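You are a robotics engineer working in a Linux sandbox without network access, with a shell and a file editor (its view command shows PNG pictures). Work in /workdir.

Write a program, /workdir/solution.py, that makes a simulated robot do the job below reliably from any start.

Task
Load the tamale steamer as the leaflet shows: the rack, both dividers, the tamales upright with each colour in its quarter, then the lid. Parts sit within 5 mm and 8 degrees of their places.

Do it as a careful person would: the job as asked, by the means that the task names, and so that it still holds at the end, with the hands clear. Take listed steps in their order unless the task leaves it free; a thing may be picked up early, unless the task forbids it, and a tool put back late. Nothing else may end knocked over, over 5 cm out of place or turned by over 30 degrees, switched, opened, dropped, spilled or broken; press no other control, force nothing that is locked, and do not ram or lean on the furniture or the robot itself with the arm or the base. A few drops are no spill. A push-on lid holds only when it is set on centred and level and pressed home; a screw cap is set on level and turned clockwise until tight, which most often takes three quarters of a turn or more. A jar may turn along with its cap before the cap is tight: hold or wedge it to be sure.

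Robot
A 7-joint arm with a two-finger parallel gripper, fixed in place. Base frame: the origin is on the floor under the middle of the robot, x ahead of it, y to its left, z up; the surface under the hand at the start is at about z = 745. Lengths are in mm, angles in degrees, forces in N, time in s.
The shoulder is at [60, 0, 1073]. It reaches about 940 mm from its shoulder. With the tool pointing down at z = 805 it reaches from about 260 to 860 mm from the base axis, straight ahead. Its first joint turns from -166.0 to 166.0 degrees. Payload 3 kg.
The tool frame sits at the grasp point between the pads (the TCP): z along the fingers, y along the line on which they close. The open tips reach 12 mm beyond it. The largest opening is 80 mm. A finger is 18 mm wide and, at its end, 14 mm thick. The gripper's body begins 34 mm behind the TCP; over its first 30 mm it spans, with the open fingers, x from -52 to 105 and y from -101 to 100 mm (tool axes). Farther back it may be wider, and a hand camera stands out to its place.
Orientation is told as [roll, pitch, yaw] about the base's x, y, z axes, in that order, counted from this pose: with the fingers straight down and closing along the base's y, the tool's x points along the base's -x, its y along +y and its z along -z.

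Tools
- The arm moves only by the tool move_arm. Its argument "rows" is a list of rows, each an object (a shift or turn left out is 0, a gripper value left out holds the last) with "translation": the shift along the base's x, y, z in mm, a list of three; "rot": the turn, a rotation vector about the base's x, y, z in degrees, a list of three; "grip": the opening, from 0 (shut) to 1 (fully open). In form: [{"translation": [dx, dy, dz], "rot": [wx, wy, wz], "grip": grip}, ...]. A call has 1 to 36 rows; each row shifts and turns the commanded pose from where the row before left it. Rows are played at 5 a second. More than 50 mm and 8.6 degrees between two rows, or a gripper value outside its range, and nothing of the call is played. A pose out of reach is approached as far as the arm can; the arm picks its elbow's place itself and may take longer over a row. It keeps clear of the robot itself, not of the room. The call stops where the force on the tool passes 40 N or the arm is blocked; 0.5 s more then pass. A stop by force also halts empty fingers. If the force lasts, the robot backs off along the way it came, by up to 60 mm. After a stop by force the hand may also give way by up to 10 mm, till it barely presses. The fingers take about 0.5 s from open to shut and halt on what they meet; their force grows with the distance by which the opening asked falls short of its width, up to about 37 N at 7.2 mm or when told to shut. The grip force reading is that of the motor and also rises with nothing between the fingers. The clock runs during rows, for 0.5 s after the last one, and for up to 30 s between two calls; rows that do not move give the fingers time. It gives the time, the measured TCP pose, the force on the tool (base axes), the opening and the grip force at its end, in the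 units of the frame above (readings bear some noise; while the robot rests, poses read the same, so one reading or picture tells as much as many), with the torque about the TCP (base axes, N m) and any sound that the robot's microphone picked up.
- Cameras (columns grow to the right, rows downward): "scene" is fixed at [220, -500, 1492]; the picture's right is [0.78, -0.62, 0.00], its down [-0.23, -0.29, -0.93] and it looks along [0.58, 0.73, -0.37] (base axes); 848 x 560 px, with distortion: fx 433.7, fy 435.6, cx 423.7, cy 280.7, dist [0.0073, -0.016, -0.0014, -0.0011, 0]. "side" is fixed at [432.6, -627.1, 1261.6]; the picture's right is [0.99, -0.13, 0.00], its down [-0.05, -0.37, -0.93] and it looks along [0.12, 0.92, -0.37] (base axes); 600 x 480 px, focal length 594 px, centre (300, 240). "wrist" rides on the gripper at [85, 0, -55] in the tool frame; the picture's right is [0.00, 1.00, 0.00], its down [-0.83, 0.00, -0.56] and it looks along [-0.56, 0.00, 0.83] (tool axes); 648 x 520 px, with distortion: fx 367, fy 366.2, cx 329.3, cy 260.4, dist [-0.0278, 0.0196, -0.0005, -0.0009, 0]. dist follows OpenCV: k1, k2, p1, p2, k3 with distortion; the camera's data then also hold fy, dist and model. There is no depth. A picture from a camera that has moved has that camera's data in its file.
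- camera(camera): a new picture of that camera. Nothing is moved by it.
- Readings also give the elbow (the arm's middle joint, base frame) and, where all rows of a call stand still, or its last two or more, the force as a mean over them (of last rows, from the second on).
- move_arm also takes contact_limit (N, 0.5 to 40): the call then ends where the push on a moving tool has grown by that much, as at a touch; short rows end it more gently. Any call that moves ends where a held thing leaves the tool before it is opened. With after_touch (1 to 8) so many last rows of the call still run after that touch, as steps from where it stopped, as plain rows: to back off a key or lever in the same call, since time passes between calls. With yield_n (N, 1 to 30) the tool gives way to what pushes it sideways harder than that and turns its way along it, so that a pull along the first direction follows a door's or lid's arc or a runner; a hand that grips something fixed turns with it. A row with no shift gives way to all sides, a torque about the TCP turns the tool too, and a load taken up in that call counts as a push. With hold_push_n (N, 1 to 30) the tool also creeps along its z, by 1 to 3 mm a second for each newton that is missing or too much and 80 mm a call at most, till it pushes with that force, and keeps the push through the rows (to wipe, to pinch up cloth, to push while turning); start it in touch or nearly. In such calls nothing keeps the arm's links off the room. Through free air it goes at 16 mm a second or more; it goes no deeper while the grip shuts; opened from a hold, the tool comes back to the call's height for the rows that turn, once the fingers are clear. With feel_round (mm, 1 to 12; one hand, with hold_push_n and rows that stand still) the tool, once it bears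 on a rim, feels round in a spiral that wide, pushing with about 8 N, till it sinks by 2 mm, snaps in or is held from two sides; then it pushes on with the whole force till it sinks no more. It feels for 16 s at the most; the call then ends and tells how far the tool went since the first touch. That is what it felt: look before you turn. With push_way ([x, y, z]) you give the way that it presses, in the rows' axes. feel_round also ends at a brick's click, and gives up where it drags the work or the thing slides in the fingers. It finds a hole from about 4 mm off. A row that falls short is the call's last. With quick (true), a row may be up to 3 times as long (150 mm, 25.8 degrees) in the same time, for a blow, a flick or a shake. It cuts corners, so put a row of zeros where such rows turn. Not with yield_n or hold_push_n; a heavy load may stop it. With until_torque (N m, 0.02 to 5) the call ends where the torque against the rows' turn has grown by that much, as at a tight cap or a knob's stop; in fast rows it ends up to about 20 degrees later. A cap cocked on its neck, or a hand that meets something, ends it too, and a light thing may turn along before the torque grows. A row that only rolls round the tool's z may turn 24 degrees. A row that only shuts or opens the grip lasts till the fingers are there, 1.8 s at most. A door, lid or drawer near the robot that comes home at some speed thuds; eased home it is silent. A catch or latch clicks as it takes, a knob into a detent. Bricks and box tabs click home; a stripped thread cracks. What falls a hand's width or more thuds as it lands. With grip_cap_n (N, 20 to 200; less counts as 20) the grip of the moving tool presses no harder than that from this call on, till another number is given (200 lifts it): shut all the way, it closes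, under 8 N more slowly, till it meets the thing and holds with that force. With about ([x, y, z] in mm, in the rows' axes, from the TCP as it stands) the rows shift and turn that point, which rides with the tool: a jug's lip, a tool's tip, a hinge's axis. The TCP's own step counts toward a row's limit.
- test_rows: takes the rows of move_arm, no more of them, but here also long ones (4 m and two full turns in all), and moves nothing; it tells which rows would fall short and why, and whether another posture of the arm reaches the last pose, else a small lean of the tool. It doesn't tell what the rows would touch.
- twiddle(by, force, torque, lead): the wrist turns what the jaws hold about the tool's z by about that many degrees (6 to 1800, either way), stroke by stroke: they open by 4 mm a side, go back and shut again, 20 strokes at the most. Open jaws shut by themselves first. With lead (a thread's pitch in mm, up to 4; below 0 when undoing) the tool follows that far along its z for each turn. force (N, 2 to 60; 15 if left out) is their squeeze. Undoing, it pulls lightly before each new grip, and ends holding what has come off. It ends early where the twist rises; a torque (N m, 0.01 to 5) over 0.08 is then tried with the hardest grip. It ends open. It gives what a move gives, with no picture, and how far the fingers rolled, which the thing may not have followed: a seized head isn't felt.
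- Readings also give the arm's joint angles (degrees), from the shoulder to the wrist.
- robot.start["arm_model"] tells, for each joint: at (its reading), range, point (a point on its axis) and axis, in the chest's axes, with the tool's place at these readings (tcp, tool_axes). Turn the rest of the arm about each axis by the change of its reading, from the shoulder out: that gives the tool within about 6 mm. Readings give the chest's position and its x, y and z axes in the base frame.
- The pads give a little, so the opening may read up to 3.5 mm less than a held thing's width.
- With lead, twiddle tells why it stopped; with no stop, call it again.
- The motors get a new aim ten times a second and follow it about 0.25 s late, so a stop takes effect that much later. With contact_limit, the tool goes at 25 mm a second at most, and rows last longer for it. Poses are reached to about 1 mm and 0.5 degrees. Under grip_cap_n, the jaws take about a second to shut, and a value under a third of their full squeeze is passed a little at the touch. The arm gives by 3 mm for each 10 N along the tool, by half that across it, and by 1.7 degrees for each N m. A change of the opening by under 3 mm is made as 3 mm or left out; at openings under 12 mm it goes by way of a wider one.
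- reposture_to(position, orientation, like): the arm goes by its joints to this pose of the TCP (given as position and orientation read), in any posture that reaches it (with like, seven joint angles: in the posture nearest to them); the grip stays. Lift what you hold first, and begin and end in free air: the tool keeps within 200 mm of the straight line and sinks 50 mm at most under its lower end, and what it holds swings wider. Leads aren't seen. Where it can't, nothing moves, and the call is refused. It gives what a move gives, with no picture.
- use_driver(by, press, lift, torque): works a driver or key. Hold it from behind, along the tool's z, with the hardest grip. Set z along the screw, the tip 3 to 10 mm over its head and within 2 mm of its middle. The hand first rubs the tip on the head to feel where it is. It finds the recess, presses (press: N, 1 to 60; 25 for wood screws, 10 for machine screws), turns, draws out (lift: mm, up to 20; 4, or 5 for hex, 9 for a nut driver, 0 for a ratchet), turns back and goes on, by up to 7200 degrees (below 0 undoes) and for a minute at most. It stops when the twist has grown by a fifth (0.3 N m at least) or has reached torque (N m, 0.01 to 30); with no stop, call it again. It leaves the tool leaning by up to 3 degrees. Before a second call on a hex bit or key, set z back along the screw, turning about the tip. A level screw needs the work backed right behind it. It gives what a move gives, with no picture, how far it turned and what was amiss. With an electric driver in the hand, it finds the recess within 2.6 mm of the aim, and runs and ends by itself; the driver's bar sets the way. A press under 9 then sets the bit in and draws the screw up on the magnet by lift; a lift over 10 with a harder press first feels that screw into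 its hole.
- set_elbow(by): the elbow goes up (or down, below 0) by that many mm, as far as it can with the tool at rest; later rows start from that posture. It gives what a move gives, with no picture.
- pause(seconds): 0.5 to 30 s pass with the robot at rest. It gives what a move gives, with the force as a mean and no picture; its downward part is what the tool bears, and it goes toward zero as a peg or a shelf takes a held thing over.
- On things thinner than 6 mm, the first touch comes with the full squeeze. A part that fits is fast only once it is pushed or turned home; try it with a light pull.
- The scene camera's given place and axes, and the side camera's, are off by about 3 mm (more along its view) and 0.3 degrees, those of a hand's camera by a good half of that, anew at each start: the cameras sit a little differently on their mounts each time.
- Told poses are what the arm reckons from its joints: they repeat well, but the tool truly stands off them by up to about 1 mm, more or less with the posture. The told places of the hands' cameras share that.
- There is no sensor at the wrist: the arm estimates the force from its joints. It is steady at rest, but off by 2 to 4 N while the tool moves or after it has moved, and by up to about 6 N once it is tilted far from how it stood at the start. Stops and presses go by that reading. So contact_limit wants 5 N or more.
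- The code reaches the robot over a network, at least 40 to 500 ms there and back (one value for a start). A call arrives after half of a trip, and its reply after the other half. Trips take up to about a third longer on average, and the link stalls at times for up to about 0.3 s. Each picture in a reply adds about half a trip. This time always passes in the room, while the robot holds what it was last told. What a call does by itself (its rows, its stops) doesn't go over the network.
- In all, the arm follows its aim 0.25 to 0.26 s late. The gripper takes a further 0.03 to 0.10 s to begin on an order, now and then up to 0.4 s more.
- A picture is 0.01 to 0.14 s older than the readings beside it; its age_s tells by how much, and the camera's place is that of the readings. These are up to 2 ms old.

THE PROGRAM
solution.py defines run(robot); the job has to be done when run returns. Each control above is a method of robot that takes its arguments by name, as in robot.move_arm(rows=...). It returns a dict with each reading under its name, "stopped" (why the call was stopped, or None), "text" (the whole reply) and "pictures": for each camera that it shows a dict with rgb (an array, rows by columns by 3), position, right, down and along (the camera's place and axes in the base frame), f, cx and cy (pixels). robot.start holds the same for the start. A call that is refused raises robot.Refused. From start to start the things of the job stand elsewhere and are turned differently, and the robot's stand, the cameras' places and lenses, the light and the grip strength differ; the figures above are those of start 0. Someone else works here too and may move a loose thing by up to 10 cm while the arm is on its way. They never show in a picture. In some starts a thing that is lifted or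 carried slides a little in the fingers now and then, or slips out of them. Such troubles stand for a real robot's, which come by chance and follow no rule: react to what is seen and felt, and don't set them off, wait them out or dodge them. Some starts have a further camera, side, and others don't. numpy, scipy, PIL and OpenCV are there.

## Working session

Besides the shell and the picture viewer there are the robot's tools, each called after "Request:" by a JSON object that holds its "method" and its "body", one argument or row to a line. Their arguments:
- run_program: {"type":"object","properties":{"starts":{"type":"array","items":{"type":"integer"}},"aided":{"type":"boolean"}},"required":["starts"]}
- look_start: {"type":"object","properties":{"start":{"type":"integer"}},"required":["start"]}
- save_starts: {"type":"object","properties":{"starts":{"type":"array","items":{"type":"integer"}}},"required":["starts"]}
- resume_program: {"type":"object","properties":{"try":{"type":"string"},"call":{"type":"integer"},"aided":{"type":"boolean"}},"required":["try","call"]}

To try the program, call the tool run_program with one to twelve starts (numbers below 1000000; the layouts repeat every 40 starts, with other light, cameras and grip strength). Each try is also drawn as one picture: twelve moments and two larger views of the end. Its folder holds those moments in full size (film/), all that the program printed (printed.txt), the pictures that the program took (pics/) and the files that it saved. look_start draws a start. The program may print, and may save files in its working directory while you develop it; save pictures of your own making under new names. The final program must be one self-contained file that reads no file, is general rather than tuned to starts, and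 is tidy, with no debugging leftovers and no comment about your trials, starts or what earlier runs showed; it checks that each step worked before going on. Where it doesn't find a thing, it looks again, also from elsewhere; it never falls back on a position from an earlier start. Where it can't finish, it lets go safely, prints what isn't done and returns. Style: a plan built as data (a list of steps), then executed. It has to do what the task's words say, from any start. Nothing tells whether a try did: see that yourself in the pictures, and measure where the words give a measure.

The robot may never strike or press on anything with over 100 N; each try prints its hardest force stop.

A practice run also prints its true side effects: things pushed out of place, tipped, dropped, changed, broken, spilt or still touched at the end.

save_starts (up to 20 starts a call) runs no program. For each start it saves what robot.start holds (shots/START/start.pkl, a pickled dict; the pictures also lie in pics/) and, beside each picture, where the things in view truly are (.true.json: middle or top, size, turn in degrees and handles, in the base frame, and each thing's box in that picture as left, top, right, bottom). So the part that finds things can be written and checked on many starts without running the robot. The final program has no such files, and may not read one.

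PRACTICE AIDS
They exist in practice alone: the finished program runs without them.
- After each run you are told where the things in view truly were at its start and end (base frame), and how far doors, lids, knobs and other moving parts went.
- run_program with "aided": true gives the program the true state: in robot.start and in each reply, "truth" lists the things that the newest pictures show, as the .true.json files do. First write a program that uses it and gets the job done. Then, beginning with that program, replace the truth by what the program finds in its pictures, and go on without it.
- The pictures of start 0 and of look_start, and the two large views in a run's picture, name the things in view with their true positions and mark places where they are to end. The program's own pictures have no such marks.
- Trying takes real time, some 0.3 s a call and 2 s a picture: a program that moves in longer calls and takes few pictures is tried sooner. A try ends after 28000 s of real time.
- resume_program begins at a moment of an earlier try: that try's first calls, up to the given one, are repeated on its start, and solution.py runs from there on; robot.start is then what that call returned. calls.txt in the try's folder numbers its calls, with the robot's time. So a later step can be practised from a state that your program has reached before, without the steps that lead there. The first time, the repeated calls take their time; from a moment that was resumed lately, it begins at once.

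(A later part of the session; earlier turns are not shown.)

```bash
cd /workdir; cat dev/src/30_parts.py dev/src/35_find.py
```

```text
# ---------------------------------------------------------------- the parts

BOARD_HALF, BOARD_THICK = (430.0, 150.0), 9.0
TABLE_TOP = 745.0
BOARD_TOP = TABLE_TOP + BOARD_THICK
POT_INSIDE, POT_OUTSIDE, POT_HEIGHT, POT_FLOOR = 89.0, 93.2, 135.0, 4.0
RACK_RADIUS, RACK_DECK, RACK_HEIGHT, POST_WIDTH = 84.5, 24.5, 72.0, 22.0
DIVIDER_HALF, DIVIDER_HEIGHT = 83.0, 90.0
TAMALE_HEIGHT, TAMALE_RADIUS = 100.0, 19.0
COLOURS = ("green", "red", "pink", "yellow")
TAMALE_PROFILE = ((0, 16.4), (8, 18.1), (22, 19.0), (62, 19.0), (78, 17.8), (98, 14.4))
LID_RADIUS, LID_HEIGHT, KNOB_RADIUS = 94.9, 47.0, 16.0
LEAFLET_HALF, LEAFLET_DEPTH, LEAFLET_HEIGHT = 210.0, 153.0, 265.0
DECK = POT_FLOOR + RACK_DECK
HOLES = np.concatenate([circle(radius, RACK_DECK, count, 45 + 180 / count)
                        for radius, count in ((28.55, 12), (43.7, 20), (58.87, 28), (73.95, 36))])


def lattice(xs, ys, zs):
    return np.array(list(itertools.product(xs, ys, zs)), float)


def board_shape(eye):
    a, b = BOARD_HALF
    inside = lattice(np.linspace(15 - a, a - 15, 24), np.linspace(15 - b, b - 15, 8), [0])
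    around = polyline([(-a - 20, -b - 20, 0), (a + 20, -b - 20, 0), (a + 20, b + 20, 0),
                       (-a - 20, b + 20, 0), (-a - 20, -b - 20, 0)], 35).points
    return [Patch("blue", inside), Patch("blue", around, -1)]


def board_outline(eye):
    a, b = BOARD_HALF
    return board_shape(eye) + [polyline([(-a, -b, 0), (a, -b, 0), (a, b, 0), (-a, b, 0), (-a, -b, 0)], 15)]


def rim_shape(eye):
    return [arc(POT_OUTSIDE, POT_HEIGHT + 0.5, 72), arc(POT_INSIDE, POT_HEIGHT, 72)]


def pot_shape(eye):
    """The handles lie on the pot's y axis."""
    features = rim_shape(eye)
    for side, tube in itertools.product((1, -1), (3.8, -3.8)):
        features += [polyline([(x, side * (121 + tube), 112) for x in (-18, 18)], 5)]
        features += [polyline([(s * (29.5 + tube), side * 98, 112), (s * (27 + tube), side * 112, 112)], 3)
                     for s in (1, -1)]
    return features


def rack_shape(eye):
    return [arc(RACK_RADIUS, RACK_DECK, 72), Patch("grey", circle(78, RACK_DECK, 24)),
            Patch("grey", circle(45, RACK_DECK, 12)), Patch("grey", circle(95, RACK_DECK, 24), -0.5)]


def divider_shape(eye):
    """The plate lies in its x-z plane."""
    a, top = DIVIDER_HALF, DIVIDER_HEIGHT
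    return [polyline([(s * 10, y, top), (s * a, y, top)], 6) for s in (1, -1) for y in (1, -1)] + [
        polyline([(s * a, 0, 5), (s * a, 0, top)], 5) for s in (1, -1)] + [
        polyline([(s * near, np.sign(eye[1]), 0), (s * far, np.sign(eye[1]), 0)], 5)
        for s in (1, -1) for near, far in ((14, 40), (64, a)) if abs(eye[1]) > 15]


def lid_shape(eye):
    return [arc(LID_RADIUS, 7, 60), arc(83.8, 7.5, 60), arc(KNOB_RADIUS, LID_HEIGHT - 4, 20),
            Patch("dark", circle(9, LID_HEIGHT, 10))]


def leaflet_shape(eye):
    """The page leans back from its lower edge, which is the x axis."""
    a, back = LEAFLET_HALF, np.array([0, LEAFLET_DEPTH, LEAFLET_HEIGHT])
    left, right = np.array([-a, 0, 0]), np.array([a, 0, 0])
    page = np.array([x * right + t * back for x in np.linspace(-0.95, 0.95, 10) for t in (0.04, 0.3, 0.6, 0.9)])
    return [polyline([left + back, left, right, right + back, left + back], 12), Patch("grey", page),
            Patch("grey", lattice(np.linspace(-a, a, 20), [-14], [0]), -1)]


def tamale_shape(colour):
    def shape(eye):
        facing, aside = heading(eye), np.hypot(*eye[:2])
        husk = np.concatenate([circle(np.interp(height, *zip(*TAMALE_PROFILE)), height, 4, facing, 90)
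                               for height in (88, 76, 34, 14)])
        if aside < 0.2 * eye[2]:
            features = [arc(19, 62, 24), Patch("husk", husk[:8], 0.5)]
        else:
            features = flanks(TAMALE_PROFILE, eye, 6) + [arc(16.4, 0, 8, facing, 140)]
            features += [arc(18.5, height, 10, facing, 130) for height in (45.6, 54)]
            features += [Patch(colour, circle(18.5, 49.8, 10, facing, 120)), Patch("husk", husk, 0.5), Patch(colour, husk, -1)]
        if eye[2] > TAMALE_HEIGHT + 0.15 * aside:
            return features + cap_shape(colour)(eye)
        return features + [arc(14.4, 98, 8, facing, 140)]
    return shape


def cap_shape(colour):
    def shape(eye):
        facing = heading(eye)
        return [arc(12, TAMALE_HEIGHT - 2.5, 12, facing, 180), arc(12, TAMALE_HEIGHT, 12, facing + 180, 180),
                Patch(colour, circle(9, TAMALE_HEIGHT, 12)), Patch(colour, circle(16, TAMALE_HEIGHT - 2, 12), -1)]
    return shape


# ---------------------------------------------------------------- finding the parts

def dark_spots(view, near, radius):
    """Pixels of the small round dark spots that could have this radius at that place."""
    sigma = max(1.0, 0.7 * radius * view.focal[0] / np.linalg.norm(near - view.camera.p))
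    grey = blurred(np.log(view.rgb.mean(2) + 20), sigma)
    xx, yy, xy = (cv2.Sobel(grey, cv2.CV_32F, a, b, scale=sigma ** 2 / 4) for a, b in ((2, 0), (0, 2), (1, 1)))
    depth = blurred((xx + yy) / 2 - np.hypot((xx - yy) / 2, xy), 0.4 * sigma)
    y, x = np.nonzero((depth == cv2.dilate(depth, np.ones((5, 5)))) & (depth > 0.012) & (view.open > 0))

    def offset(before, after):
        return 0.5 * (before - after) / (before + after - 2 * depth[y, x] - 1e-9)

    return np.c_[x + offset(depth[y, x - 1], depth[y, x + 1]), y + offset(depth[y - 1, x], depth[y + 1, x])]


def hole_pairs(view, rack, spots, tolerance):
    """The rack's holes that have a spot within `tolerance` mm, and these spots."""
    scale = view.focal[0] / np.linalg.norm(rack(HOLES) - view.camera.p, axis=1)
    distance, index = cKDTree(np.r_[spots, [[-1e4, -1e4]]]).query(view.project(rack(HOLES)))
    near = distance < tolerance * scale
    return HOLES[near], spots[index[near]]


def fit_rack(view, guess, reach=6.0):
    """The rack's pose from its holes, or None."""
    spots = dark_spots(view, guess(RACK_DECK * UP), 2.3)
    if len(spots) < 25:
        return None
    steps = np.arange(-reach, reach + 0.1, 2.0)
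    shifts, tree, starts = lattice(steps, steps, [0]), cKDTree(spots), []
    pixel = view.focal[0] / np.linalg.norm(guess.p - view.camera.p)
    for yaw in np.arange(-45, 45, 1.5):
        turned = guess @ Pose(R=about_z(yaw))
        distance = tree.query(view.project(turned(HOLES) + shifts[:, None]))[0]
        score = np.exp(-(distance / (2.5 * pixel)) ** 2).sum(1)
        starts.append((score.max(), turned.shifted(shifts[score.argmax()])))
    best, most = None, 35
    for _, rack in sorted(starts, key=lambda start: -start[0])[:6]:
        for tolerance in (4, 3, 2, 1.2):
            holes, pixels = hole_pairs(view, rack, spots, tolerance)
            if len(holes) > 10:
                rack = rack.nudged(least_squares(
                    lambda x: (view.project(rack.nudged(x)(holes)) - pixels).ravel(),
                    np.zeros(6), loss="soft_l1", f_scale=0.5, max_nfev=12).x)
        count = len(hole_pairs(view, rack, spots, 0.8)[0])
        if count > most:
            best, most = rack, count
    return best


def calibrate(views, racks):
    """How the hand camera sits on its mount, from views of the resting rack and its pose in each.

    Returns the camera's correction, and the largest disagreement left between the views in mm."""
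    corners = circle(60, RACK_DECK, 4)
    seen = [view.camera.inverse @ rack for view, rack in zip(views, racks)]

    def misfits(x):
        mount, common = Pose().nudged(x[:6]), racks[0].nudged(x[6:])(corners)
        return np.array([(view.told @ mount @ rack)(corners) - common for view, rack in zip(views, seen)])

    x = least_squares(lambda x: np.r_[misfits(x).ravel() / 0.6, x[:3] / 1.8, x[3:6] / 0.18], np.zeros(12)).x
    return Pose().nudged(x[:6]), np.abs(misfits(x)).max()


def find_board(views):
    """The board's pose, with its y axis pointing away from the robot, or None."""
    board = search(board_shape, views, Pose((400, 0, BOARD_TOP)), (400, 640), 40, np.arange(0, 180, 10))[0]
    board = fit(board_shape, views, board, (30, 30, 0, 0, 0, 6), blurs=(4, 2))
    board = fit(board_outline, views, board, (8, 8, 0, 0, 0, 2))
    if agreement(board_shape, views, board, "blue") < 0.25:
        return None
    return board if board.R[:, 1] @ board.p > 0 else board @ Pose(R=about_z(180))


def colour_cast(view):
    """How far the hues of a picture are off, judged by the board."""
    board = (view.map("blue")[..., 0] > 0.5) & (view.rgb.max(2) < 245)
    return np.clip(np.median(view.hues()[board], axis=0) - BOARD_HUE, -0.1, 0.1) if board.sum() > 2000 else (0, 0)


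def ground(board, point):
    """Height of the board or of the table under a point."""
    return BOARD_TOP if np.all(np.abs(board.inverse(point)[:2]) < BOARD_HALF) else TABLE_TOP


def grounded(view, pose, anchor, lift=0.0):
    """The pose slid along the line of sight to an anchor point, onto the board and onto the table."""
    ray = anchor - view.camera.p
    return [pose.shifted(ray * (level + lift - pose.p[2]) / ray[2]) for level in (BOARD_TOP, TABLE_TOP)]


def best_fit(shape, views, guesses, spread, least, **keywords):
    """The best of the refined guesses, or None if even that agrees too little with the pictures."""
    poses = [fit(shape, views, guess, spread, **keywords) for guess in guesses]
    best = max(poses, key=lambda pose: evidence(shape, views, pose, pose.p[None], pose.R[None], 0.7)[0])
    return best if max(agreement(shape, [view], best) for view in views) > least else None


def find_pot(views, near, reach):
    """The pot's pose, turned as nearly like `near` as its two handles allow, or None."""
    guesses = [fit(rim_shape, views, guess, (4, 4, 0, 0, 0, 0), blurs=(2,))
               for guess in search(rim_shape, views, near, reach, 6, keep=2)]
    guesses = [search(pot_shape, views, guess, (0, 0), 1, np.arange(-90, 90, 1.5), blur=2)[0] for guess in guesses]
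    return best_fit(pot_shape, views, guesses, (2.5, 2.5, 0, 0, 0, 1.5), 0.4, blurs=(2, 0.7))


def centred_on_rim(view, pot):
    """The pot's pose, shifted till its rim looks the same all the way round."""
    rings = pot([circle(radius, POT_HEIGHT, 120) for radius in np.arange(86, 96.1, 0.5)])

    def crispness(shift):
        light, seen = np.moveaxis(view.sample("light", 0, view.project(rings + shift)), 2, 0)
        return ((np.diff(light, axis=0) @ (seen.min(0) > 0.99)) ** 2).sum()

    shift = np.zeros(3)
    for step in (1, 0.5, 0.25, 0.12):
        shift = max(shift + step * lattice((0, 1, -1), (0, 1, -1), [0]), key=crispness)
    return pot.shifted(shift)


def squared_up(view, pot):
    """The pot's pose, turned till each handle is its own mirror image in a picture from above."""
    half = lattice(np.arange(16, 38), np.r_[-126:-100, 101:127], [112])

    def lopsided(pose):
        left, right = (view.sample("edges", 1, view.project(pose(half * (side, 1, 1)))[None])[0] for side in (1, -1))
        seen = left[:, 2] * right[:, 2]
        return seen @ np.abs(np.hypot(*left.T[:2]) - np.hypot(*right.T[:2])) / (seen.sum() + 1e-6)

    return min((pot @ Pose(R=about_z(angle)) for angle in sorted(np.arange(-3, 3, 0.1), key=abs)), key=lopsided)


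def find_rack(views, near, reach):
    """The rack's pose, or None."""
    for guess in search(rack_shape, views, near.shifted(-3 * UP), reach, 8, keep=4, spacing=60):
        view = max(views, key=lambda view: agreement(rack_shape, [view], guess, "grey") - 1e-3 * apart(view.camera.p, guess.p))
        rack = fit_rack(view, fit(rack_shape, [view], guess, (5, 5, 3, 0, 0, 0)))
        if rack:
            return rack
    return None


def find_lid(views, near, reach):
    guesses = search(lid_shape, views, near, reach, 8, keep=3, spacing=60)
    lid = best_fit(lid_shape, views, guesses, (4, 4, 3, 1.5, 1.5, 0), 0.55)
    return lid if lid and max(agreement(lid_shape, [view], lid, "dark") for view in views) > 0.5 else None


def find_leaflet(views, board):
    near = board @ Pose((0, 230, -BOARD_THICK))
    guess = search(leaflet_shape, views, near, (240, 100), 16, np.arange(-24, 25, 6))
    return best_fit(leaflet_shape, views, guess, (12, 12, 0, 0, 0, 4), 0.3)


def find_divider(views, near, reach, yaws=(-3, 0, 3), leans=(0,)):
    """The pose of a divider that stands on its lower edge, or None."""
    guesses = [guess for lean in leans for guess in search(
        divider_shape, views, near @ Pose(R=turn([lean, 0, 0])), reach, 3, yaws, blur=2, keep=2, spacing=6)]
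    guesses.sort(key=lambda guess: -evidence(divider_shape, views, guess, guess.p[None], guess.R[None], 2)[0])
    spread = (2, 2, 0, 2 * any(leans), 0, 1.2)
    return best_fit(divider_shape, views, guesses[:4], spread, 0.35, blurs=(2, 0.7), frame=near.R)


def lying(middle, yaw):
    """A tamale on its side, its cap towards yaw."""
    return Pose(middle - TAMALE_HEIGHT / 2 * direction(yaw), swing(UP, direction(yaw)))


def middle_of(tamale):
    return tamale(TAMALE_HEIGHT / 2 * UP)


def tamale_quality(view, colour, pose):
    """About 1 where a tamale shows well at this pose, and under 0.4 where none is."""
    shape = tamale_shape(colour)
    return min(1.5 * agreement(shape, [view], pose), *(agreement(shape, [view], pose, k) for k in (colour, "husk")))


def find_caps(view, colour, pot):
    """The poses of the tamales of one colour that stand in the pot."""
    shape, found = cap_shape(colour), []
    for blob in view.blobs(colour, 60, 15000):
        guess = Pose(view.on_level(blob, pot.p[2] + DECK + TAMALE_HEIGHT)[0] - TAMALE_HEIGHT * UP)
        if apart(guess.p, pot.p) < POT_INSIDE - 8 and agreement(shape, [view], guess, colour) > 0.5:
            pose = best_fit(shape, [view], [guess], (2, 2, 0, 0, 0, 0), 0.35, blurs=(2, 0.7))
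            if pose and agreement(shape, [view], pose, colour) > 0.7:
                found.append(pose)
    return found


def find_tamales(view, colour, board, pot):
    """The poses of the tamales of one colour that stand or lie on the board or the table."""
    shape, standing, fallen, blobs = tamale_shape(colour), [], [], []
    for blob in view.blobs(colour, 14, 15000):
        local = board.inverse(view.on_level(blob, board.p[2] + 50)[0])
        in_pot = apart(view.on_level(blob, pot.p[2] + POT_HEIGHT)[0], pot.p) < POT_INSIDE
        if abs(local[0]) < 560 and -330 < local[1] < 420 and not in_pot:
            blobs.append(blob)
    for blob in blobs:
        height = ground(board, view.on_level(blob, board.p[2] + TAMALE_HEIGHT)[0])
        guess = Pose(view.on_level(blob, height + TAMALE_HEIGHT - 1)[0] - (TAMALE_HEIGHT - 1) * UP)
        if agreement(cap_shape(colour), [view], guess, colour) > 0.6 and tamale_quality(view, colour, guess) > 0.2:
            pose = fit(shape, [view], guess, (2, 2, 0, 0, 0, 0), blurs=(2, 0.7))
            if tamale_quality(view, colour, pose) > 0.4 and agreement(cap_shape(colour), [view], pose) > 0.3:
                standing.append(pose)
    for blob in blobs:
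        middle = view.on_level(blob, ground(board, view.on_level(blob, board.p[2] + 25)[0]) + TAMALE_RADIUS)[0]
        scale = view.focal[0] / np.linalg.norm(middle - view.camera.p)
        if any(apart(view.project(pose(np.arange(0, 101, 10)[:, None] * UP)), blob).min() < 24 * scale for pose in standing):
            continue
        guesses = []
        for yaw in range(0, 360, 15):
            facing = unit(np.cross(direction(yaw), np.cross(view.camera.p - middle, direction(yaw))))
            guesses.append(lying(view.on_level(blob, middle[2] + 14 * facing[2])[0] - 14 * facing, yaw))
        guess = max(guesses, key=lambda g: evidence(shape, [view], g, g.p[None], g.R[None], 2)[0])
        if tamale_quality(view, colour, guess) > 0.25:
            ends = [guess, lying(middle_of(guess), heading(-guess.axis))]
            pose = best_fit(shape, [view], ends, (4, 4, 0, 0, 0, 4), 0.3, blurs=(2, 0.7))
            if pose and tamale_quality(view, colour, pose) > 0.65:
                fallen.append(pose)
    for pose in sorted(fallen, key=lambda pose: -tamale_quality(view, colour, pose)):
        if all(np.linalg.norm(middle_of(pose) - middle_of(other)) > 30 for other in standing):
            standing.append(pose)
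    return standing
```

```bash
cd /workdir; cat dev/src/40_hand.py dev/src/45_things.py dev/src/50_arm.py
```

```text
# ---------------------------------------------------------------- the hand and the room it needs

DOWN = np.diag([-1.0, 1.0, -1.0])  # tool axes with the fingers straight down
FULL_OPENING = 80.0
LONGEST_REACH = 712.0  # from the shoulder to the wrist's middle
TWIST_RANGE = (-108.0, 198.0)


def box_skin(low, high, step):
    """Points on the faces of a box."""
    points = lattice(*(np.linspace(a, b, int(np.ceil(abs(b - a) / step)) + 1) for a, b in zip(low, high)))
    return points[np.any(np.isclose(points, low) | np.isclose(points, high), axis=1)]


PALM = np.concatenate([box_skin((-20, -101, -34), (20, 101, -44), 12), box_skin((-29, -101, -70), (29, 101, -100), 30),
                       box_skin((-53, -18, -44), (-30, 18, -81), 18), box_skin((75, -22, -48), (97, 22, -60), 12),
                       box_skin((30, -22, -68), (110, 22, -82), 20)])


def finger_skin(gap):
    """Points on the two fingers: a straight pad, then a shank that flares outward."""
    points = [(x, side * (gap / 2 + y), z) for side in (1, -1) for x in (-9, -3, 3, 9)
              for y, z in ((0, 12), (7, 12), (14.5, 12), (0, 0), (14.5, 3), (14.5, -6), (20, -14), (26, -22), (26, -34))]
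    return np.array(points, float)


def finger_outlines(gap):
    """Corner sets whose hulls cover the fingers in the hand camera's picture."""
    pad = lattice((-9.5, 9.5), (gap / 2 - 1, gap / 2 + 15), (-8, 12))
    shank = np.r_[pad[pad[:, 2] < 0], lattice((-11, 11), (gap / 2 + 6, gap / 2 + 27), (-21, -34))]
    return [corners * (1, side, 1) for corners in (pad, shank) for side in (1, -1)]


def tool_pose(place, yaw, lean=(0, 0, 0)):
    return Pose(place, turn(lean) @ about_z(yaw) @ DOWN)


def yaw_and_lean(tool):
    lean = swing(-UP, tool.axis)
    return heading((lean.T @ tool.R @ DOWN)[:, 0]), turn_of(lean)


@dataclass
class Solid:
    """An obstacle: a box between two corners, or a turned body with a (height, radius) profile."""
    pose: Pose
    low: tuple = None
    high: tuple = None
    profile: tuple = None
    hollow: bool = False  # the room outside the profile is solid, as round the inside of a pot

    def distance(self, points):
        local = (points - self.pose.p) @ self.pose.R
        if self.profile is None:
            beyond = np.maximum(self.low - local, local - self.high)
        else:
            heights, radii = zip(*self.profile)
            across = np.hypot(local[:, 0], local[:, 1]) - np.interp(local[:, 2], heights, radii)
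            beyond = np.c_[-across if self.hollow else across,
                           np.maximum(heights[0] - local[:, 2], local[:, 2] - heights[-1])]
        return np.linalg.norm(np.maximum(beyond, 0), axis=1) + np.minimum(beyond.max(1), 0)


def drum(pose, radius, height, hollow=False):
    return Solid(pose, profile=((0, radius), (height, radius)), hollow=hollow)


class Links:
    """A rough model of the arm, with the elbow up."""

    def __init__(self, shoulder):
        self.shoulder = np.array(shoulder, float)

    def wrist(self, tool):
        """The wrist's middle, and the direction from the tool's axis to it."""
        back = tool(-207 * UP)
        inward = unit(np.cross(np.cross(tool.axis, self.shoulder - back), tool.axis))
        return back + 88 * inward, inward

    def stretch(self, tool):
        return np.linalg.norm(self.wrist(tool)[0] - self.shoulder)

    def twist(self, tool):
        """How far the last joint stands from where the hand camera faces the robot."""
        inward = self.wrist(tool)[1] @ tool.R
        return wrap(heading(inward) - 45) + 45

    def azimuth(self, tool):
        return heading(tool(-207 * UP) - self.shoulder)

    def strain(self, tool):
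        """A cost that grows near the arm's limits and is infinite beyond them."""
        stretch, twist = self.stretch(tool), self.twist(tool)
        margin, inner = min(twist - TWIST_RANGE[0], TWIST_RANGE[1] - twist), apart(self.wrist(tool)[0], self.shoulder)
        if stretch > LONGEST_REACH or margin < 0 or inner < 140:
            return np.inf
        return max(0, stretch - 680) / 4 + max(0, 35 - margin) / 8 + max(0, 230 - inner) / 8

    def pulled_in(self, tool):
        """The pose, drawn towards the shoulder as far as it takes to be in reach."""
        for _ in range(3):
            excess = max(0.0, self.stretch(tool) - LONGEST_REACH)
            tool = tool.shifted(excess * unit((self.shoulder - tool.p) * (1, 1, 0)))
        return tool

    def balls(self, tool):
        """Middles and radii of balls that cover the wrist and the forearm."""
        wrist, inward = self.wrist(tool)
        sideways, home = np.cross(tool.axis, inward), self.shoulder - wrist
        length = np.linalg.norm(home)
        bend = np.arccos(np.clip((393 ** 2 + length ** 2 - 327 ** 2) / (2 * 393 * length), -1, 1))
        forearm = np.cos(bend) * unit(home) + np.sin(bend) * unit(np.cross(np.cross(home, UP), home))
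        middles = [tool(-125 * UP), tool(-170 * UP), tool(-230 * UP), wrist]
        middles += [wrist + side * 70 * sideways + along * forearm for side in (1, -1) for along in (0, 70)]
        middles += [wrist + along * forearm for along in (90, 170, 250)]
        return np.array(middles), np.array([50, 50, 55, 58] + [52] * 4 + [62] * 3, float)

    def clearances(self, tool, gap, solids, load=np.zeros((0, 3))):
        """The least distance to each solid from the arm, the hand and the points of its load."""
        middles, radii = self.balls(tool)
        points = np.r_[middles, tool(np.r_[PALM, finger_skin(gap), load])]
        radii = np.pad(radii, (0, len(points) - len(radii)))
        return np.array([(solid.distance(points) - radii).min() for solid in solids])

    def way(self, start, goal, stride, swing_per_row=8.0):
        """Poses one row apart on a straight line, easing in and out, with the wrist inside its range."""
        (yaw0, lean0), (yaw1, lean1) = yaw_and_lean(start), yaw_and_lean(goal)
        rough = self.twist(goal) - self.twist(start) + wrap(self.azimuth(goal) - self.azimuth(start))
        change = rough + wrap(yaw1 - yaw0 - rough)
        rows = max(np.linalg.norm(goal.p - start.p) / stride, (abs(change) + np.linalg.norm(lean1 - lean0)) / swing_per_row)
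        if rows < 0.001:
            return []
        count = int(np.ceil(1.5 * rows)) + 1
        shares = [t * t * (3 - 2 * t) for t in np.arange(1, count + 1) / count]
        return [self.pulled_in(tool_pose(start.p + t * (goal.p - start.p), yaw0 + t * change, lean0 + t * (lean1 - lean0)))
                for t in shares]


# ---------------------------------------------------------------- the loose parts

@dataclass
class Grip:
    """A tool pose in the part's frame, and what taking the part like this is good for."""
    tool: Pose
    cost: float = 0.0
    use: str = "load"  # or "stand" or "lay", to set a tamale down for a better grip


def grip_at(place, spin, slant=0.0, roll=0.0):
    return Pose(place, about_z(spin) @ turn([roll, 0, 0]) @ turn([0, slant, 0]) @ DOWN)


class Part:
    """A loose part. Each kind tells its room (solids, skin), its grips, and how it is seen.

    `pose` is None while it is not known, and `seat` is its place in the pot's frame. `widths` are
    the finger gaps that hold it, and `opening` is the gap with which to approach and leave it."""

    def __init__(self, name, seat=None):
        self.name, self.seat, self.pose = name, seat, None
        self.loaded, self.insertions = False, 0

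    def outlook(self, tool):
        """The tool pose from above which the part shows well before it is gripped."""
        return tool

    def sits(self, pose):
        """Whether a pose in the pot's frame is good enough. The first insertion has to be the best."""
        return apart(pose.p, self.seat.p) < min(2.7 + 0.6 * self.insertions, 4.6)


class Rack(Part):
    widths, opening = (18, 24), 42
    skin = np.r_[circle(RACK_RADIUS, 0, 24), circle(RACK_RADIUS, RACK_DECK, 24), circle(15, RACK_HEIGHT, 4)]

    def solids(self):
        return [drum(self.pose, RACK_RADIUS, RACK_DECK), Solid(self.pose, (-11, -11, 0), (11, 11, RACK_HEIGHT))]

    def grips(self):
        yield [Grip(grip_at((RACK_HEIGHT + 3) * UP, spin)) for spin in range(0, 360, 90)]

    def find(self, views, near, reach):
        return find_rack(views, near, reach)

    def refit(self, view, guess):
        pose = fit_rack(view, guess)
        return pose and pose @ Pose(R=about_z(90 * round(wrap(guess.yaw - pose.yaw) / 90)))

    def refit_held(self, view, guess, tool):
        return self.refit(view, guess)

    def sits(self, pose):
        """The dividers centre and turn the rack, so it only has to stand on the floor."""
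        return pose.tilt < 3 and abs(pose.p[2] - self.seat.p[2]) < 4


class Divider(Part):
    widths, opening = (0.6, 4), 22
    skin = box_skin((-DIVIDER_HALF, -1, 0), (DIVIDER_HALF, 1, DIVIDER_HEIGHT), 15)

    def __init__(self, name, holder, offsets):
        super().__init__(name)
        self.holder, self.offsets = Pose(holder), offsets

    def solids(self):
        return [Solid(self.pose, (-DIVIDER_HALF, -1, 0), (DIVIDER_HALF, 1, DIVIDER_HEIGHT))]

    def grips(self):
        def grips(slants, rolls):
            return [Grip(grip_at((side * offset, 0, DIVIDER_HEIGHT - 9 + 0.45 * abs(slant)), spin, slant, roll),
                         offset / 10 + abs(slant) / 3 + 2 * abs(roll))
                    for side in (1, -1) for offset in self.offsets for spin in (0, 180) for slant in slants for roll in rolls]
        yield grips((0, 7, -7, 14, -14), (0,))
        yield grips((7, -7, 14, -14, 20, -20), (0, 1.5, -1.5, 3, -3))

    def outlook(self, tool):
        side = -np.sign(self.pose.R[2, 1]) if self.pose.tilt > 8 else 1
        return Pose(self.pose((0, -45 * side, DIVIDER_HEIGHT)) + 25 * tool.R[:, 0], tool.R)

    def find(self, views, near, reach):
        near = Pose(near.p, about_z(near.yaw))
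        return (find_divider(views, near, (15, 30), range(-9, 10, 3), range(-44, 45, 4))
                or find_divider(views, near, reach, range(-90, 90, 4)))

    def refit(self, view, guess):
        """A lean shows only from the side; a slight one is left out, keeping the top edge's place."""
        lean = 1.5 if abs(guess.inverse(view.camera.p)[1]) > 30 else 0
        pose = best_fit(divider_shape, [view], [guess], (2, 2, 0, lean, 0, 1), 0.35, frame=about_z(guess.yaw))
        if pose and pose.tilt < 2:
            upright = Pose(np.r_[pose(DIVIDER_HEIGHT * UP)[:2], pose.p[2]], about_z(pose.yaw))
            return fit(divider_shape, [view], upright, (1, 1, 0, 0, 0, 0.5), (2, 0.7))
        return pose

    def refit_held(self, view, guess, tool):
        """The camera sees a held divider edge on, which tells nothing."""
        return guess

    def sits(self, pose):
        """The top edge has some play in the rack's slot."""
        return apart(pose(DIVIDER_HEIGHT * UP), self.seat.p) < 6 and pose.tilt < 4 and abs(wrap(pose.yaw - self.seat.yaw, 180)) < 3.5


class Tamale(Part):
    widths = (23, 40)
    skin = np.concatenate([circle(radius, height, 16) for height, radius in TAMALE_PROFILE])
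    tight_opening = 35.0  # between its neighbours in the pot

    def __init__(self, colour):
        super().__init__(colour + " tamale")
        self.colour, self.shape = colour, tamale_shape(colour)

    @property
    def opening(self):
        return self.tight_opening if self.loaded else 52

    def solids(self):
        return [Solid(self.pose, profile=TAMALE_PROFILE)]

    def grips(self, pose=None):
        pose = pose or self.pose
        if self.loaded:
            yield [Grip(grip_at((TAMALE_HEIGHT + 3.5) * UP, spin)) for spin in range(0, 360, 5)]
        elif pose.tilt < 45:
            spins = range(0, 360, 15)
            yield [Grip(grip_at((TAMALE_HEIGHT - 1) * UP, spin)) for spin in spins]
            yield [Grip(grip_at(80 * UP, spin, side * slant), slant / 10, "stand")
                   for spin in spins for slant in (0, 15, 25, 35, 45) for side in (1, -1)]
        else:
            upward = heading(pose.R[2])
            sides = ((upward, 1), (upward + 180, -1))
            yield [Grip(grip_at(78 * UP, spin, side * slant), slant / 10, "stand") for spin, side in sides for slant in (45, 55)]
            yield [Grip(grip_at(height * UP, spin, side * slant), abs(slant - 90) / 10 + abs(height - 50) / 10, "lay")
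                   for spin, side in sides for slant in range(60, 136, 15) for height in (22, 36, 50, 64, 78)]

    def refit(self, view, guess):
        if self.loaded:
            cap = cap_shape(self.colour)
            pose = best_fit(cap, [view], search(cap, [view], guess, (12, 12), 2, blur=2), (1.5, 1.5, 0, 0, 0, 0), 0.35, blurs=(2, 0.7))
            return pose if pose and agreement(cap, [view], pose, self.colour) > 0.7 else None
        if guess.tilt < 45:
            tries = [(grounded(view, Pose(guess.p), guess(TAMALE_HEIGHT * UP)), (2.5, 2.5, 0, 0, 0, 0), 0.5)]
        else:
            level = lying(middle_of(guess), heading(guess.axis))
            tries = [(grounded(view, level, middle_of(level), TAMALE_RADIUS), (3, 3, 0, 0, 0, 3), 0.65),
                     ([guess], (3, 3, 3, 3, 3, 3), 0.6)]
        for guesses, spread, least in tries:
            pose = best_fit(self.shape, [view], guesses, spread, 0.3)
            if pose and tamale_quality(view, self.colour, pose) > least:
                return Pose(pose.p, swing(UP, pose.axis))
        return None

    def refit_held(self, view, guess, tool):
        for scale in (1, 3):
            spread = (2 * scale, 0.6, 2 * scale, 0.6, 2.5 * scale, 0)
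            pose = fit(self.shape, [view], guess, spread, (8, 4, 2, 0.7), tool.R)
            if tamale_quality(view, self.colour, pose) > 0.6:
                return pose
        return None


class Lid(Part):
    widths, opening = (24, 35), 52
    skin = np.r_[circle(LID_RADIUS, 0, 24), circle(KNOB_RADIUS, LID_HEIGHT, 6)]

    def solids(self):
        return [Solid(self.pose, profile=((0, LID_RADIUS), (9, LID_RADIUS), (22, 20))), drum(self.pose, KNOB_RADIUS, LID_HEIGHT)]

    def grips(self):
        for slants in ((0,), (10, -10, 20, -20, 30)):
            yield [Grip(grip_at(43 * UP, spin, slant), abs(slant) / 5) for spin in range(0, 360, 15) for slant in slants]

    def find(self, views, near, reach):
        return find_lid(views, near, reach)

    def refit(self, view, guess):
        pose = best_fit(lid_shape, [view], [guess], (3, 3, 2, 1, 1, 0), 0.5)
        if pose and pose.p[2] < BOARD_TOP + 6 and pose.tilt < 2:
            return best_fit(lid_shape, [view], grounded(view, Pose(pose.p), pose.p), (1, 1, 0, 0, 0, 0), 0.5, blurs=(2, 0.7)) or pose
        return pose

    def refit_held(self, view, guess, tool):
        return best_fit(lid_shape, [view], [guess], (1.5, 0.7, 2, 1, 2, 0), 0.3, blurs=(8, 4, 2, 0.7), frame=tool.R)

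    def sits(self, pose):
        return super().sits(pose) and pose.tilt < 1.8 and abs(pose.p[2] - self.seat.p[2]) < 4


# ---------------------------------------------------------------- moving the arm

TOUCH = 7.0  # N


class Setback(Exception):
    """Something went wrong that a fresh look and another try may cure."""


class Lost(Setback):
    """The held part has left the fingers, about at this pose."""

    def __init__(self, part, pose):
        super().__init__(f"the {part.name} slipped out of the fingers")
        self.part, self.pose = part, pose


def rows_through(poses):
    return [{"translation": (b.p - a.p).tolist(), "rot": turn_of(b.R @ a.R.T).tolist()} for a, b in zip(poses, poses[1:])]


class Arm:
    def __init__(self, robot):
        self.robot = robot
        self.links = Links(np.add(robot.start["chest position"], robot.start["arm_model"]["point"][1]))
        self.held, self.in_hand, self.held_gap = None, None, 0.0
        self.read(robot.start)
        self.camera = self.pose.inverse @ View(robot.start["pictures"]["wrist"]).told
        self.mount, self.cast = Pose(), (0, 0)

    def read(self, reply):
        self.pose = Pose(reply["position"], Rotation.from_euler("xyz", reply["orientation"], degrees=True).as_matrix() @ DOWN)
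        self.aim, self.gap = self.pose, reply["finger_gap"]
        if self.held and self.gap < 0.45 * self.held_gap:
            part, self.held = self.held, None
            raise Lost(part, self.pose @ self.in_hand)

    @property
    def load(self):
        """Points on the held part, in the tool frame."""
        return self.in_hand(self.held.skin) if self.held else np.zeros((0, 3))

    def play(self, poses, **options):
        """Moves through the poses; returns why it stopped early, or None."""
        rows = rows_through([self.aim] + poses)
        for first in range(0, len(rows), 36):
            try:
                reply = self.robot.move_arm(rows=rows[first:first + 36], **options)
            except self.robot.Refused as refusal:
                raise Setback(f"the arm refused a move ({refusal})")
            LOG.move(self, reply, poses[-1], options)  #DEV
            self.read(reply)
            if reply["stopped"]:
                return reply["stopped"]
        if poses and np.linalg.norm(poses[-1].p - self.pose.p) < 3:
            self.aim = self.pose.nudged(self.pose.change_to(poses[-1]) / 2)
        return None

    def follow(self, poses):
        """Moves through free air."""
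        stopped = self.play(poses)
        if stopped or (poses and np.linalg.norm(self.pose.p - poses[-1].p) > 8):
            raise Setback(f"the arm did not get where it should ({stopped or 'out of reach'})")

    def move(self, goal, stride=30.0):
        self.follow(self.links.way(self.pose, goal, stride))

    def creep(self, goal):
        """Goes slowly to the goal and stops at a touch; tells whether it touched."""
        change = self.pose.change_to(goal)
        count = int(np.linalg.norm(change) / 5) + 1
        return bool(self.play([self.pose.nudged(change * (i + 1) / count) for i in range(count)], contact_limit=TOUCH))

    def lower(self, goal, beyond=0.0, slack=2.0):
        """Lowers the tool to the goal, or till it touches from `slack` above to `beyond` under it."""
        touched = np.inf
        for _ in range(4):
            if not self.creep(goal.shifted(-beyond * UP)) or self.pose.p[2] < goal.p[2] + slack:
                return
            again, touched = abs(self.pose.p[2] - touched) < 4, self.pose.p[2]
            self.move(self.pose.shifted(8 * UP))
            if again:
                break
        raise Setback(f"something is in the way, {touched - goal.p[2]:.0f} mm above the goal")

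    def grip(self, opening):
        still = {"translation": [0, 0, 0], "rot": [0, 0, 0], "grip": float(np.clip(opening / FULL_OPENING, 0, 1))}
        reply = self.robot.move_arm(rows=[still] * 2)
        LOG.move(self, reply, self.pose, {"grip": opening})  #DEV
        self.read(reply)

    def reaches(self, poses):
        """Asks the robot whether it can go through these poses."""
        sparse = [self.pose] + poses[::-1][::max(4, len(poses) // 30 + 1)][::-1]
        try:
            return "fall short" not in self.robot.test_rows(rows=rows_through(sparse))["text"]
        except self.robot.Refused:
            return False

    def view(self, hide_load=False):
        picture = self.robot.camera(camera="wrist")["pictures"]["wrist"]
        hidden = finger_outlines(self.gap) + ([self.load] if hide_load and self.held else [])
        return View(picture, [self.pose(corners) for corners in hidden], self.mount, self.cast)

    def viewpoint(self, target, yaw, pitch, distance):
        """The tool pose from which the hand camera looks down at a target at this pitch."""
        upright = np.degrees(np.arcsin(self.camera.axis[2]))
        axes = about_z(yaw) @ turn([0, pitch - upright, 0]) @ DOWN
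        return Pose(target - axes @ (distance * self.camera.axis + self.camera.p), axes)
```

```bash
cd /workdir; sed -n 1,300p dev/src/60_job.py
```

```text
# ---------------------------------------------------------------- the job

HOVER = 75.0  # the last look is taken from this far above a grip
HEADROOM = 22.0  # between the pot's rim and whatever crosses the table
TRIES = 6


class Job:
    def __init__(self, robot):
        self.robot, self.arm = robot, Arm(robot)
        self.links = self.arm.links
        self.board = self.pot = self.leaflet = None
        self.rack, self.lid = Rack("rack", Pose(POT_FLOOR * UP)), Lid("lid", Pose((POT_HEIGHT - 7.5) * UP))
        self.dividers = {"lower": Divider("lower divider", (-335, 75, 0), (0, 22, 44, 60)),
                         "upper": Divider("upper divider", (-335, 125, 0), (20, 32, 44, 60))}
        self.tamales = [Tamale(colour) for colour in COLOURS for _ in range(2)]
        self.parts = [self.rack, *self.dividers.values(), *self.tamales, self.lid]
        self.surveys = 0

    # ------------------------------------------------------------ room to move

    def leaflet_solids(self):
        if not self.leaflet:
            return []
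        page = self.leaflet @ Pose(R=swing(UP, unit(np.array([0, LEAFLET_DEPTH, LEAFLET_HEIGHT]))))
        return [Solid(page, (-LEAFLET_HALF, 0, -100), (LEAFLET_HALF, 200, np.hypot(LEAFLET_DEPTH, LEAFLET_HEIGHT)))]

    def standing_solids(self):
        """All that stands on the board and the table: pegs, leaflet, pot and loose parts."""
        solids = self.leaflet_solids() + [Solid(self.board @ divider.holder, (x - 6, -10, 0), (x + 6, 10, 22))
                                          for divider in self.dividers.values() for x in (-52, 52)]
        if self.pot:
            solids += [drum(self.pot, POT_OUTSIDE, POT_HEIGHT + 2), Solid(self.pot, (-34, -126, 0), (34, 126, 117))]
        for part in self.parts:
            if part.pose and part is not self.arm.held and (part is self.lid or not part.loaded):
                solids += part.solids()
        return solids

    def obstacles(self):
        """All that the hand and its load must keep clear of outside the pot."""
        return self.standing_solids() + [Solid(self.board, (-900, -300, -200), (900, 700, -BOARD_THICK)),
                                         Solid(self.board, (-BOARD_HALF[0], -BOARD_HALF[1], -50), (*BOARD_HALF, 0))]

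    def pot_obstacles(self):
        """All that the hand and its load must keep clear of when they work in the pot."""
        solids = self.leaflet_solids() + [drum(self.pot, POT_INSIDE - 1, POT_HEIGHT, hollow=True)]
        return solids + [solid for tamale in self.tamales if tamale.loaded for solid in tamale.solids()]

    def crowding(self, tool, gap, solids, load=np.zeros((0, 3)), least=2.5):
        """A cost that grows as the hand comes near things and is infinite where it would touch them."""
        clear = self.links.clearances(tool, gap, solids, load)
        return np.inf if clear.min() < least else (np.maximum(14 - clear, 0) ** 2).sum() / 15

    def effort(self, tool):
        """The cost of a pose that the tool must also be able to rise from."""
        return (max(self.links.strain(tool), self.links.strain(tool.shifted(30 * UP)))
                + abs(self.links.twist(tool) - self.links.twist(self.arm.pose)) / 200)

    def route(self, goal):
        """Up, across above everything, and down to the goal."""
        start, load, solids = self.arm.pose, self.arm.load, self.obstacles()
        underside = np.r_[PALM, finger_skin(self.arm.gap), load]
        samples = self.links.way(start, goal, 90, 24) + [start]
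        height = BOARD_TOP + POT_HEIGHT + HEADROOM + max(-(underside @ pose.R[2]).min() for pose in samples)
        for extra in range(0, 151, 25):
            first, last = (self.links.pulled_in(pose.shifted(max(0, height + extra - pose.p[2]) * UP)) for pose in (start, goal))
            if all(self.links.clearances(pose, self.arm.gap, solids, load).min() > 12 for pose in self.links.way(first, last, 45, 16)):
                break
        stride = 32 if self.arm.held else 45
        return self.links.way(start, first, 24) + self.links.way(first, last, stride) + self.links.way(last, goal, 18)

    def travel(self, goal):
        self.arm.follow(self.route(goal))

    def best(self, options):
        """The cheapest (cost, tool pose, ...) option that the robot says it can reach, or None."""
        for option in sorted((o for o in options if np.isfinite(o[0])), key=lambda o: o[0])[:6]:
            if self.arm.reaches(self.route(option[1])):
                return option
        return None

    # ------------------------------------------------------------ looking

    def look(self):
        """A picture by the hand camera, with empty fingers opened out of the way."""
        if not self.arm.held and self.arm.gap < FULL_OPENING - 5:
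            self.arm.grip(FULL_OPENING)
        return self.arm.view()

    def look_at(self, target, distance, pitch=87.0, yaw=None, choice=(0, 180, 45, -45, 135, 90, -90)):
        """A picture of a place, from the nearest viewpoint that is free and in reach."""
        yaw = heading(target - self.links.shoulder) if yaw is None else yaw
        solids, options = self.obstacles(), []
        for (rank, extra), flatter in itertools.product(enumerate(choice), (0, 12, 24, 36)):
            tool = self.arm.viewpoint(target, yaw + extra, pitch - flatter, distance)
            cost = self.links.strain(tool) + rank + flatter / 2
            options.append((cost + self.crowding(tool, FULL_OPENING, solids, self.arm.load, 15), tool))
        option = self.best(options)
        if not option:
            raise Setback("there is no free viewpoint")
        self.travel(option[1])
        return self.look()

    def in_pot(self, pose):
        return bool(apart(pose.p, self.pot.p) < POT_INSIDE)

    def note_tamales(self, view, inside=False):
        """Updates the places of the tamales that a picture shows, outside the pot or inside it."""
        for colour in COLOURS:
            tamales = [t for t in self.tamales if t.colour == colour and t is not self.arm.held
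                       and (not t.pose or t.loaded == inside)]
            if not tamales:
                continue
            seen = find_caps(view, colour, self.pot) if inside else find_tamales(view, colour, self.board, self.pot)
            while tamales and seen:
                distance, tamale, pose = min(((apart(middle_of(t.pose), middle_of(p)) if t.pose else 25, t, p)
                                              for t in tamales for p in seen), key=lambda pair: pair[0])
                if distance > 140:
                    break
                tamale.pose, tamale.loaded = pose, inside
                tamales.remove(tamale)
                seen.remove(pose)

    def note_all(self, views):
        """Looks in the pictures for all that is not yet known."""
        self.pot = self.pot or find_pot(views, self.board, (380, 190))
        self.leaflet = self.leaflet or find_leaflet(views, self.board)
        for part in (self.rack, self.lid):
            part.pose = part.pose or part.find(views, self.board, (520, 240))
        for divider in self.dividers.values():
            divider.pose = divider.pose or find_divider(views, self.board @ divider.holder, (18, 18))
        for view in views if self.pot else []:
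            self.note_tamales(view)

    def locate_board(self):
        """Finds the board in the first pictures, or else in pictures from above, and takes its colour."""
        pictures = self.robot.start["pictures"]
        views = [View(pictures["scene"]), View(pictures["wrist"], [self.arm.pose(c) for c in finger_outlines(self.arm.gap)])]
        self.board = find_board(views)
        for azimuth in (0, 45, -45):
            if not self.board:
                self.arm.move(self.arm.viewpoint(550 * direction(azimuth) + TABLE_TOP * UP, azimuth, 75, 470))
                views.append(self.look())
                self.board = find_board(views)
        if not self.board:
            raise Setback("the board is not in sight")
        self.arm.cast = colour_cast(self.look_at(self.board.p, 460, yaw=self.board.yaw + 90))
        LOG.say("cast", 100 * np.array(self.arm.cast))  #DEV

    def survey(self, wanted=None):
        """Looks over the table, from more places as long as the pot or a wanted part is missing."""
        rounds = [[(-280, 10), (0, 10), (280, 10)], [(150, 130), (-150, 130), (-150, -130), (150, -130)],
                  [(420, -100), (420, 150), (0, 220), (-420, 150), (-420, -100)]]
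        if self.board.inverse(self.arm.pose.p)[0] > 0:
            rounds[0].reverse()
        distance, yaw = ((460, 90), (400, 115), (430, 65))[self.surveys % 3]
        self.surveys += 1
        for places in rounds:
            self.note_all([self.look_at(self.board((u, v, 0)), distance, yaw=self.board.yaw + yaw) for u, v in places])
            LOG.world(self)  #DEV
            if self.pot and all(part.pose for part in wanted or self.parts):
                return
        if not self.pot:
            raise Setback("the pot is not in sight")

    def relocate(self, part):
        """Finds a part again that is not where it was: near that place, in the pot, or anywhere."""
        places = [part.pose] if part.pose else []
        places += [self.pot @ part.seat] if part.seat and part.insertions else []
        part.pose, part.loaded = None, False
        for near in places:
            view = self.look_at(near.p, 370)
            if isinstance(part, Tamale):
                self.note_tamales(view, self.in_pot(near))
            else:
                part.pose = part.refit(view, near) or part.find([view], near, (130, 130))
            if part.pose:
                break
        else:
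            self.survey([part])
        LOG.say("relocated", part.name, LOG.cmp(part.name, part.pose))  #DEV
        if not part.pose:
            raise Setback(f"the {part.name} is not in sight")
        part.loaded = self.in_pot(part.pose)

    def calibrate(self):
        """Measures how the hand camera sits, from three sides of the rack."""
        if not self.rack.pose:
            self.relocate(self.rack)
        views, racks = [], []
        for distance, pitch, extra in ((330, 87, 0), (250, 56, -50), (250, 56, 130)):
            deck = self.rack.pose(RACK_DECK * UP)
            view = self.look_at(deck, distance, pitch, heading(deck - self.links.shoulder) + extra, (0, 25, -25, 50))
            pose = self.rack.refit(view, self.rack.pose)
            if not pose:
                self.relocate(self.rack)
                raise Setback("the rack was not where it had been")
            self.rack.pose = pose
            views.append(view)
            racks.append(pose)
        mount, misfit = calibrate(views, racks)
        LOG.say("mount", mount.p, turn_of(mount.R), misfit)  #DEV
        if misfit > 1.5:
            raise Setback("the views of the rack disagree")
        self.arm.mount = mount

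    def shift_pot(self, pose):
        """Takes a new pose for the pot, and for all that is in it."""
        for part in self.parts:
            if part.loaded:
                part.pose = pose @ self.pot.inverse @ part.pose
        self.pot = pose

    def measure_pot(self):
        """Takes the pot's place and turn from straight above; returns the picture."""
        for distance, reach in ((240, 12), (240, 120), (330, 200), (240, 12)):
            view = self.look_at(self.pot(POT_HEIGHT * UP), distance)
            pose = find_pot([view], self.pot, (reach, reach))
            if pose:
                moved = apart(pose.p, self.pot.p)
                pose = squared_up(view, centred_on_rim(view, pose))
                LOG.pot(self, view, pose)  #DEV
                self.shift_pot(pose)
                if moved < 20:
                    return view
        raise Setback("the pot is not in sight")

    def track_pot(self, view):
        """Follows the pot by what shows of it beside the held part."""
        pose = fit(rim_shape, [view], self.pot, (2, 2, 0, 0, 0, 0), (2, 0.7))
        LOG.pot(self, view, pose)  #DEV
        if agreement(rim_shape, [view], pose, share=0.05) < 0.28 or apart(pose.p, self.pot.p) > 4.5:
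            raise Setback("the pot is not where it was")
        if self.arm.held not in (self.rack, self.lid):
            self.shift_pot(pose)

    def inspect(self, part):
        """Looks whether a part that is in the pot sits in its place."""
        view = self.look_at(self.pot(POT_HEIGHT * UP), 260) if part is self.lid else self.measure_pot()
        self.note_tamales(view, inside=True)
        pose = part.refit(view, part.pose)
        LOG.part("check", part, view, pose)  #DEV
        if not pose:
            self.relocate(part)
            raise Setback(f"the {part.name} was not in its place")
        part.pose = pose
        return part.sits(self.pot.inverse @ pose)

    # ------------------------------------------------------------ taking and setting down

    def grip_options(self, part, grips):
        solids, least = (self.pot_obstacles(), -1) if part.loaded else (self.obstacles(), 2.5)
        options = []
        for grip in grips:
            tool = part.pose @ grip.tool
            cost = grip.cost + self.effort(tool)
            if np.isfinite(cost):
                cost += self.crowding(tool, part.opening, solids, least=least)
            options.append((cost, tool, grip))
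        return options

    def choose_grip(self, part):
        for grips in part.grips():
            option = self.best(self.grip_options(part, grips))
            if option:
                LOG.say("grip", part.name, option[2].use, option[0], option[2].tool.p, self.links.stretch(option[1]), self.links.twist(option[1]))  #DEV
                return option[2]
        raise Setback(f"the {part.name} cannot be reached")

    def approach(self, part):
        """Hovers over a part till it is seen where it is expected; returns the grip to take."""
        for _ in range(TRIES):
            if not part.pose:
                self.relocate(part)
            grip, expected = self.choose_grip(part), part.pose
            self.travel(self.links.pulled_in(part.outlook(expected @ grip.tool).shifted(HOVER * UP)))
            view = self.look()
            pose = part.refit(view, expected)
            LOG.part("hover", part, view, pose)  #DEV
            if not pose:
                self.relocate(part)
                continue
            self.note_tamales(view)
            part.pose = pose
            if apart(pose.p, expected.p) < 15 and np.isfinite(self.grip_options(part, [grip])[0][0]):
                return grip
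        raise Setback(f"the {part.name} was not found in its place")

    def take(self, part):
        """Picks a part up; returns what the grip is good for."""
        arm, grip = self.arm, self.approach(part)
        tool = part.pose @ grip.tool
        outward = unit(UP - tool.R[2, 1] * tool.R[:, 1])
        arm.grip(part.opening)
        arm.move(self.links.pulled_in(tool.shifted(35 * outward)), 20)
        arm.lower(tool)
        arm.grip(0)
        if not part.widths[0] < arm.gap < part.widths[1]:
            arm.grip(part.opening)
            raise Setback(f"the fingers missed the {part.name}")
```

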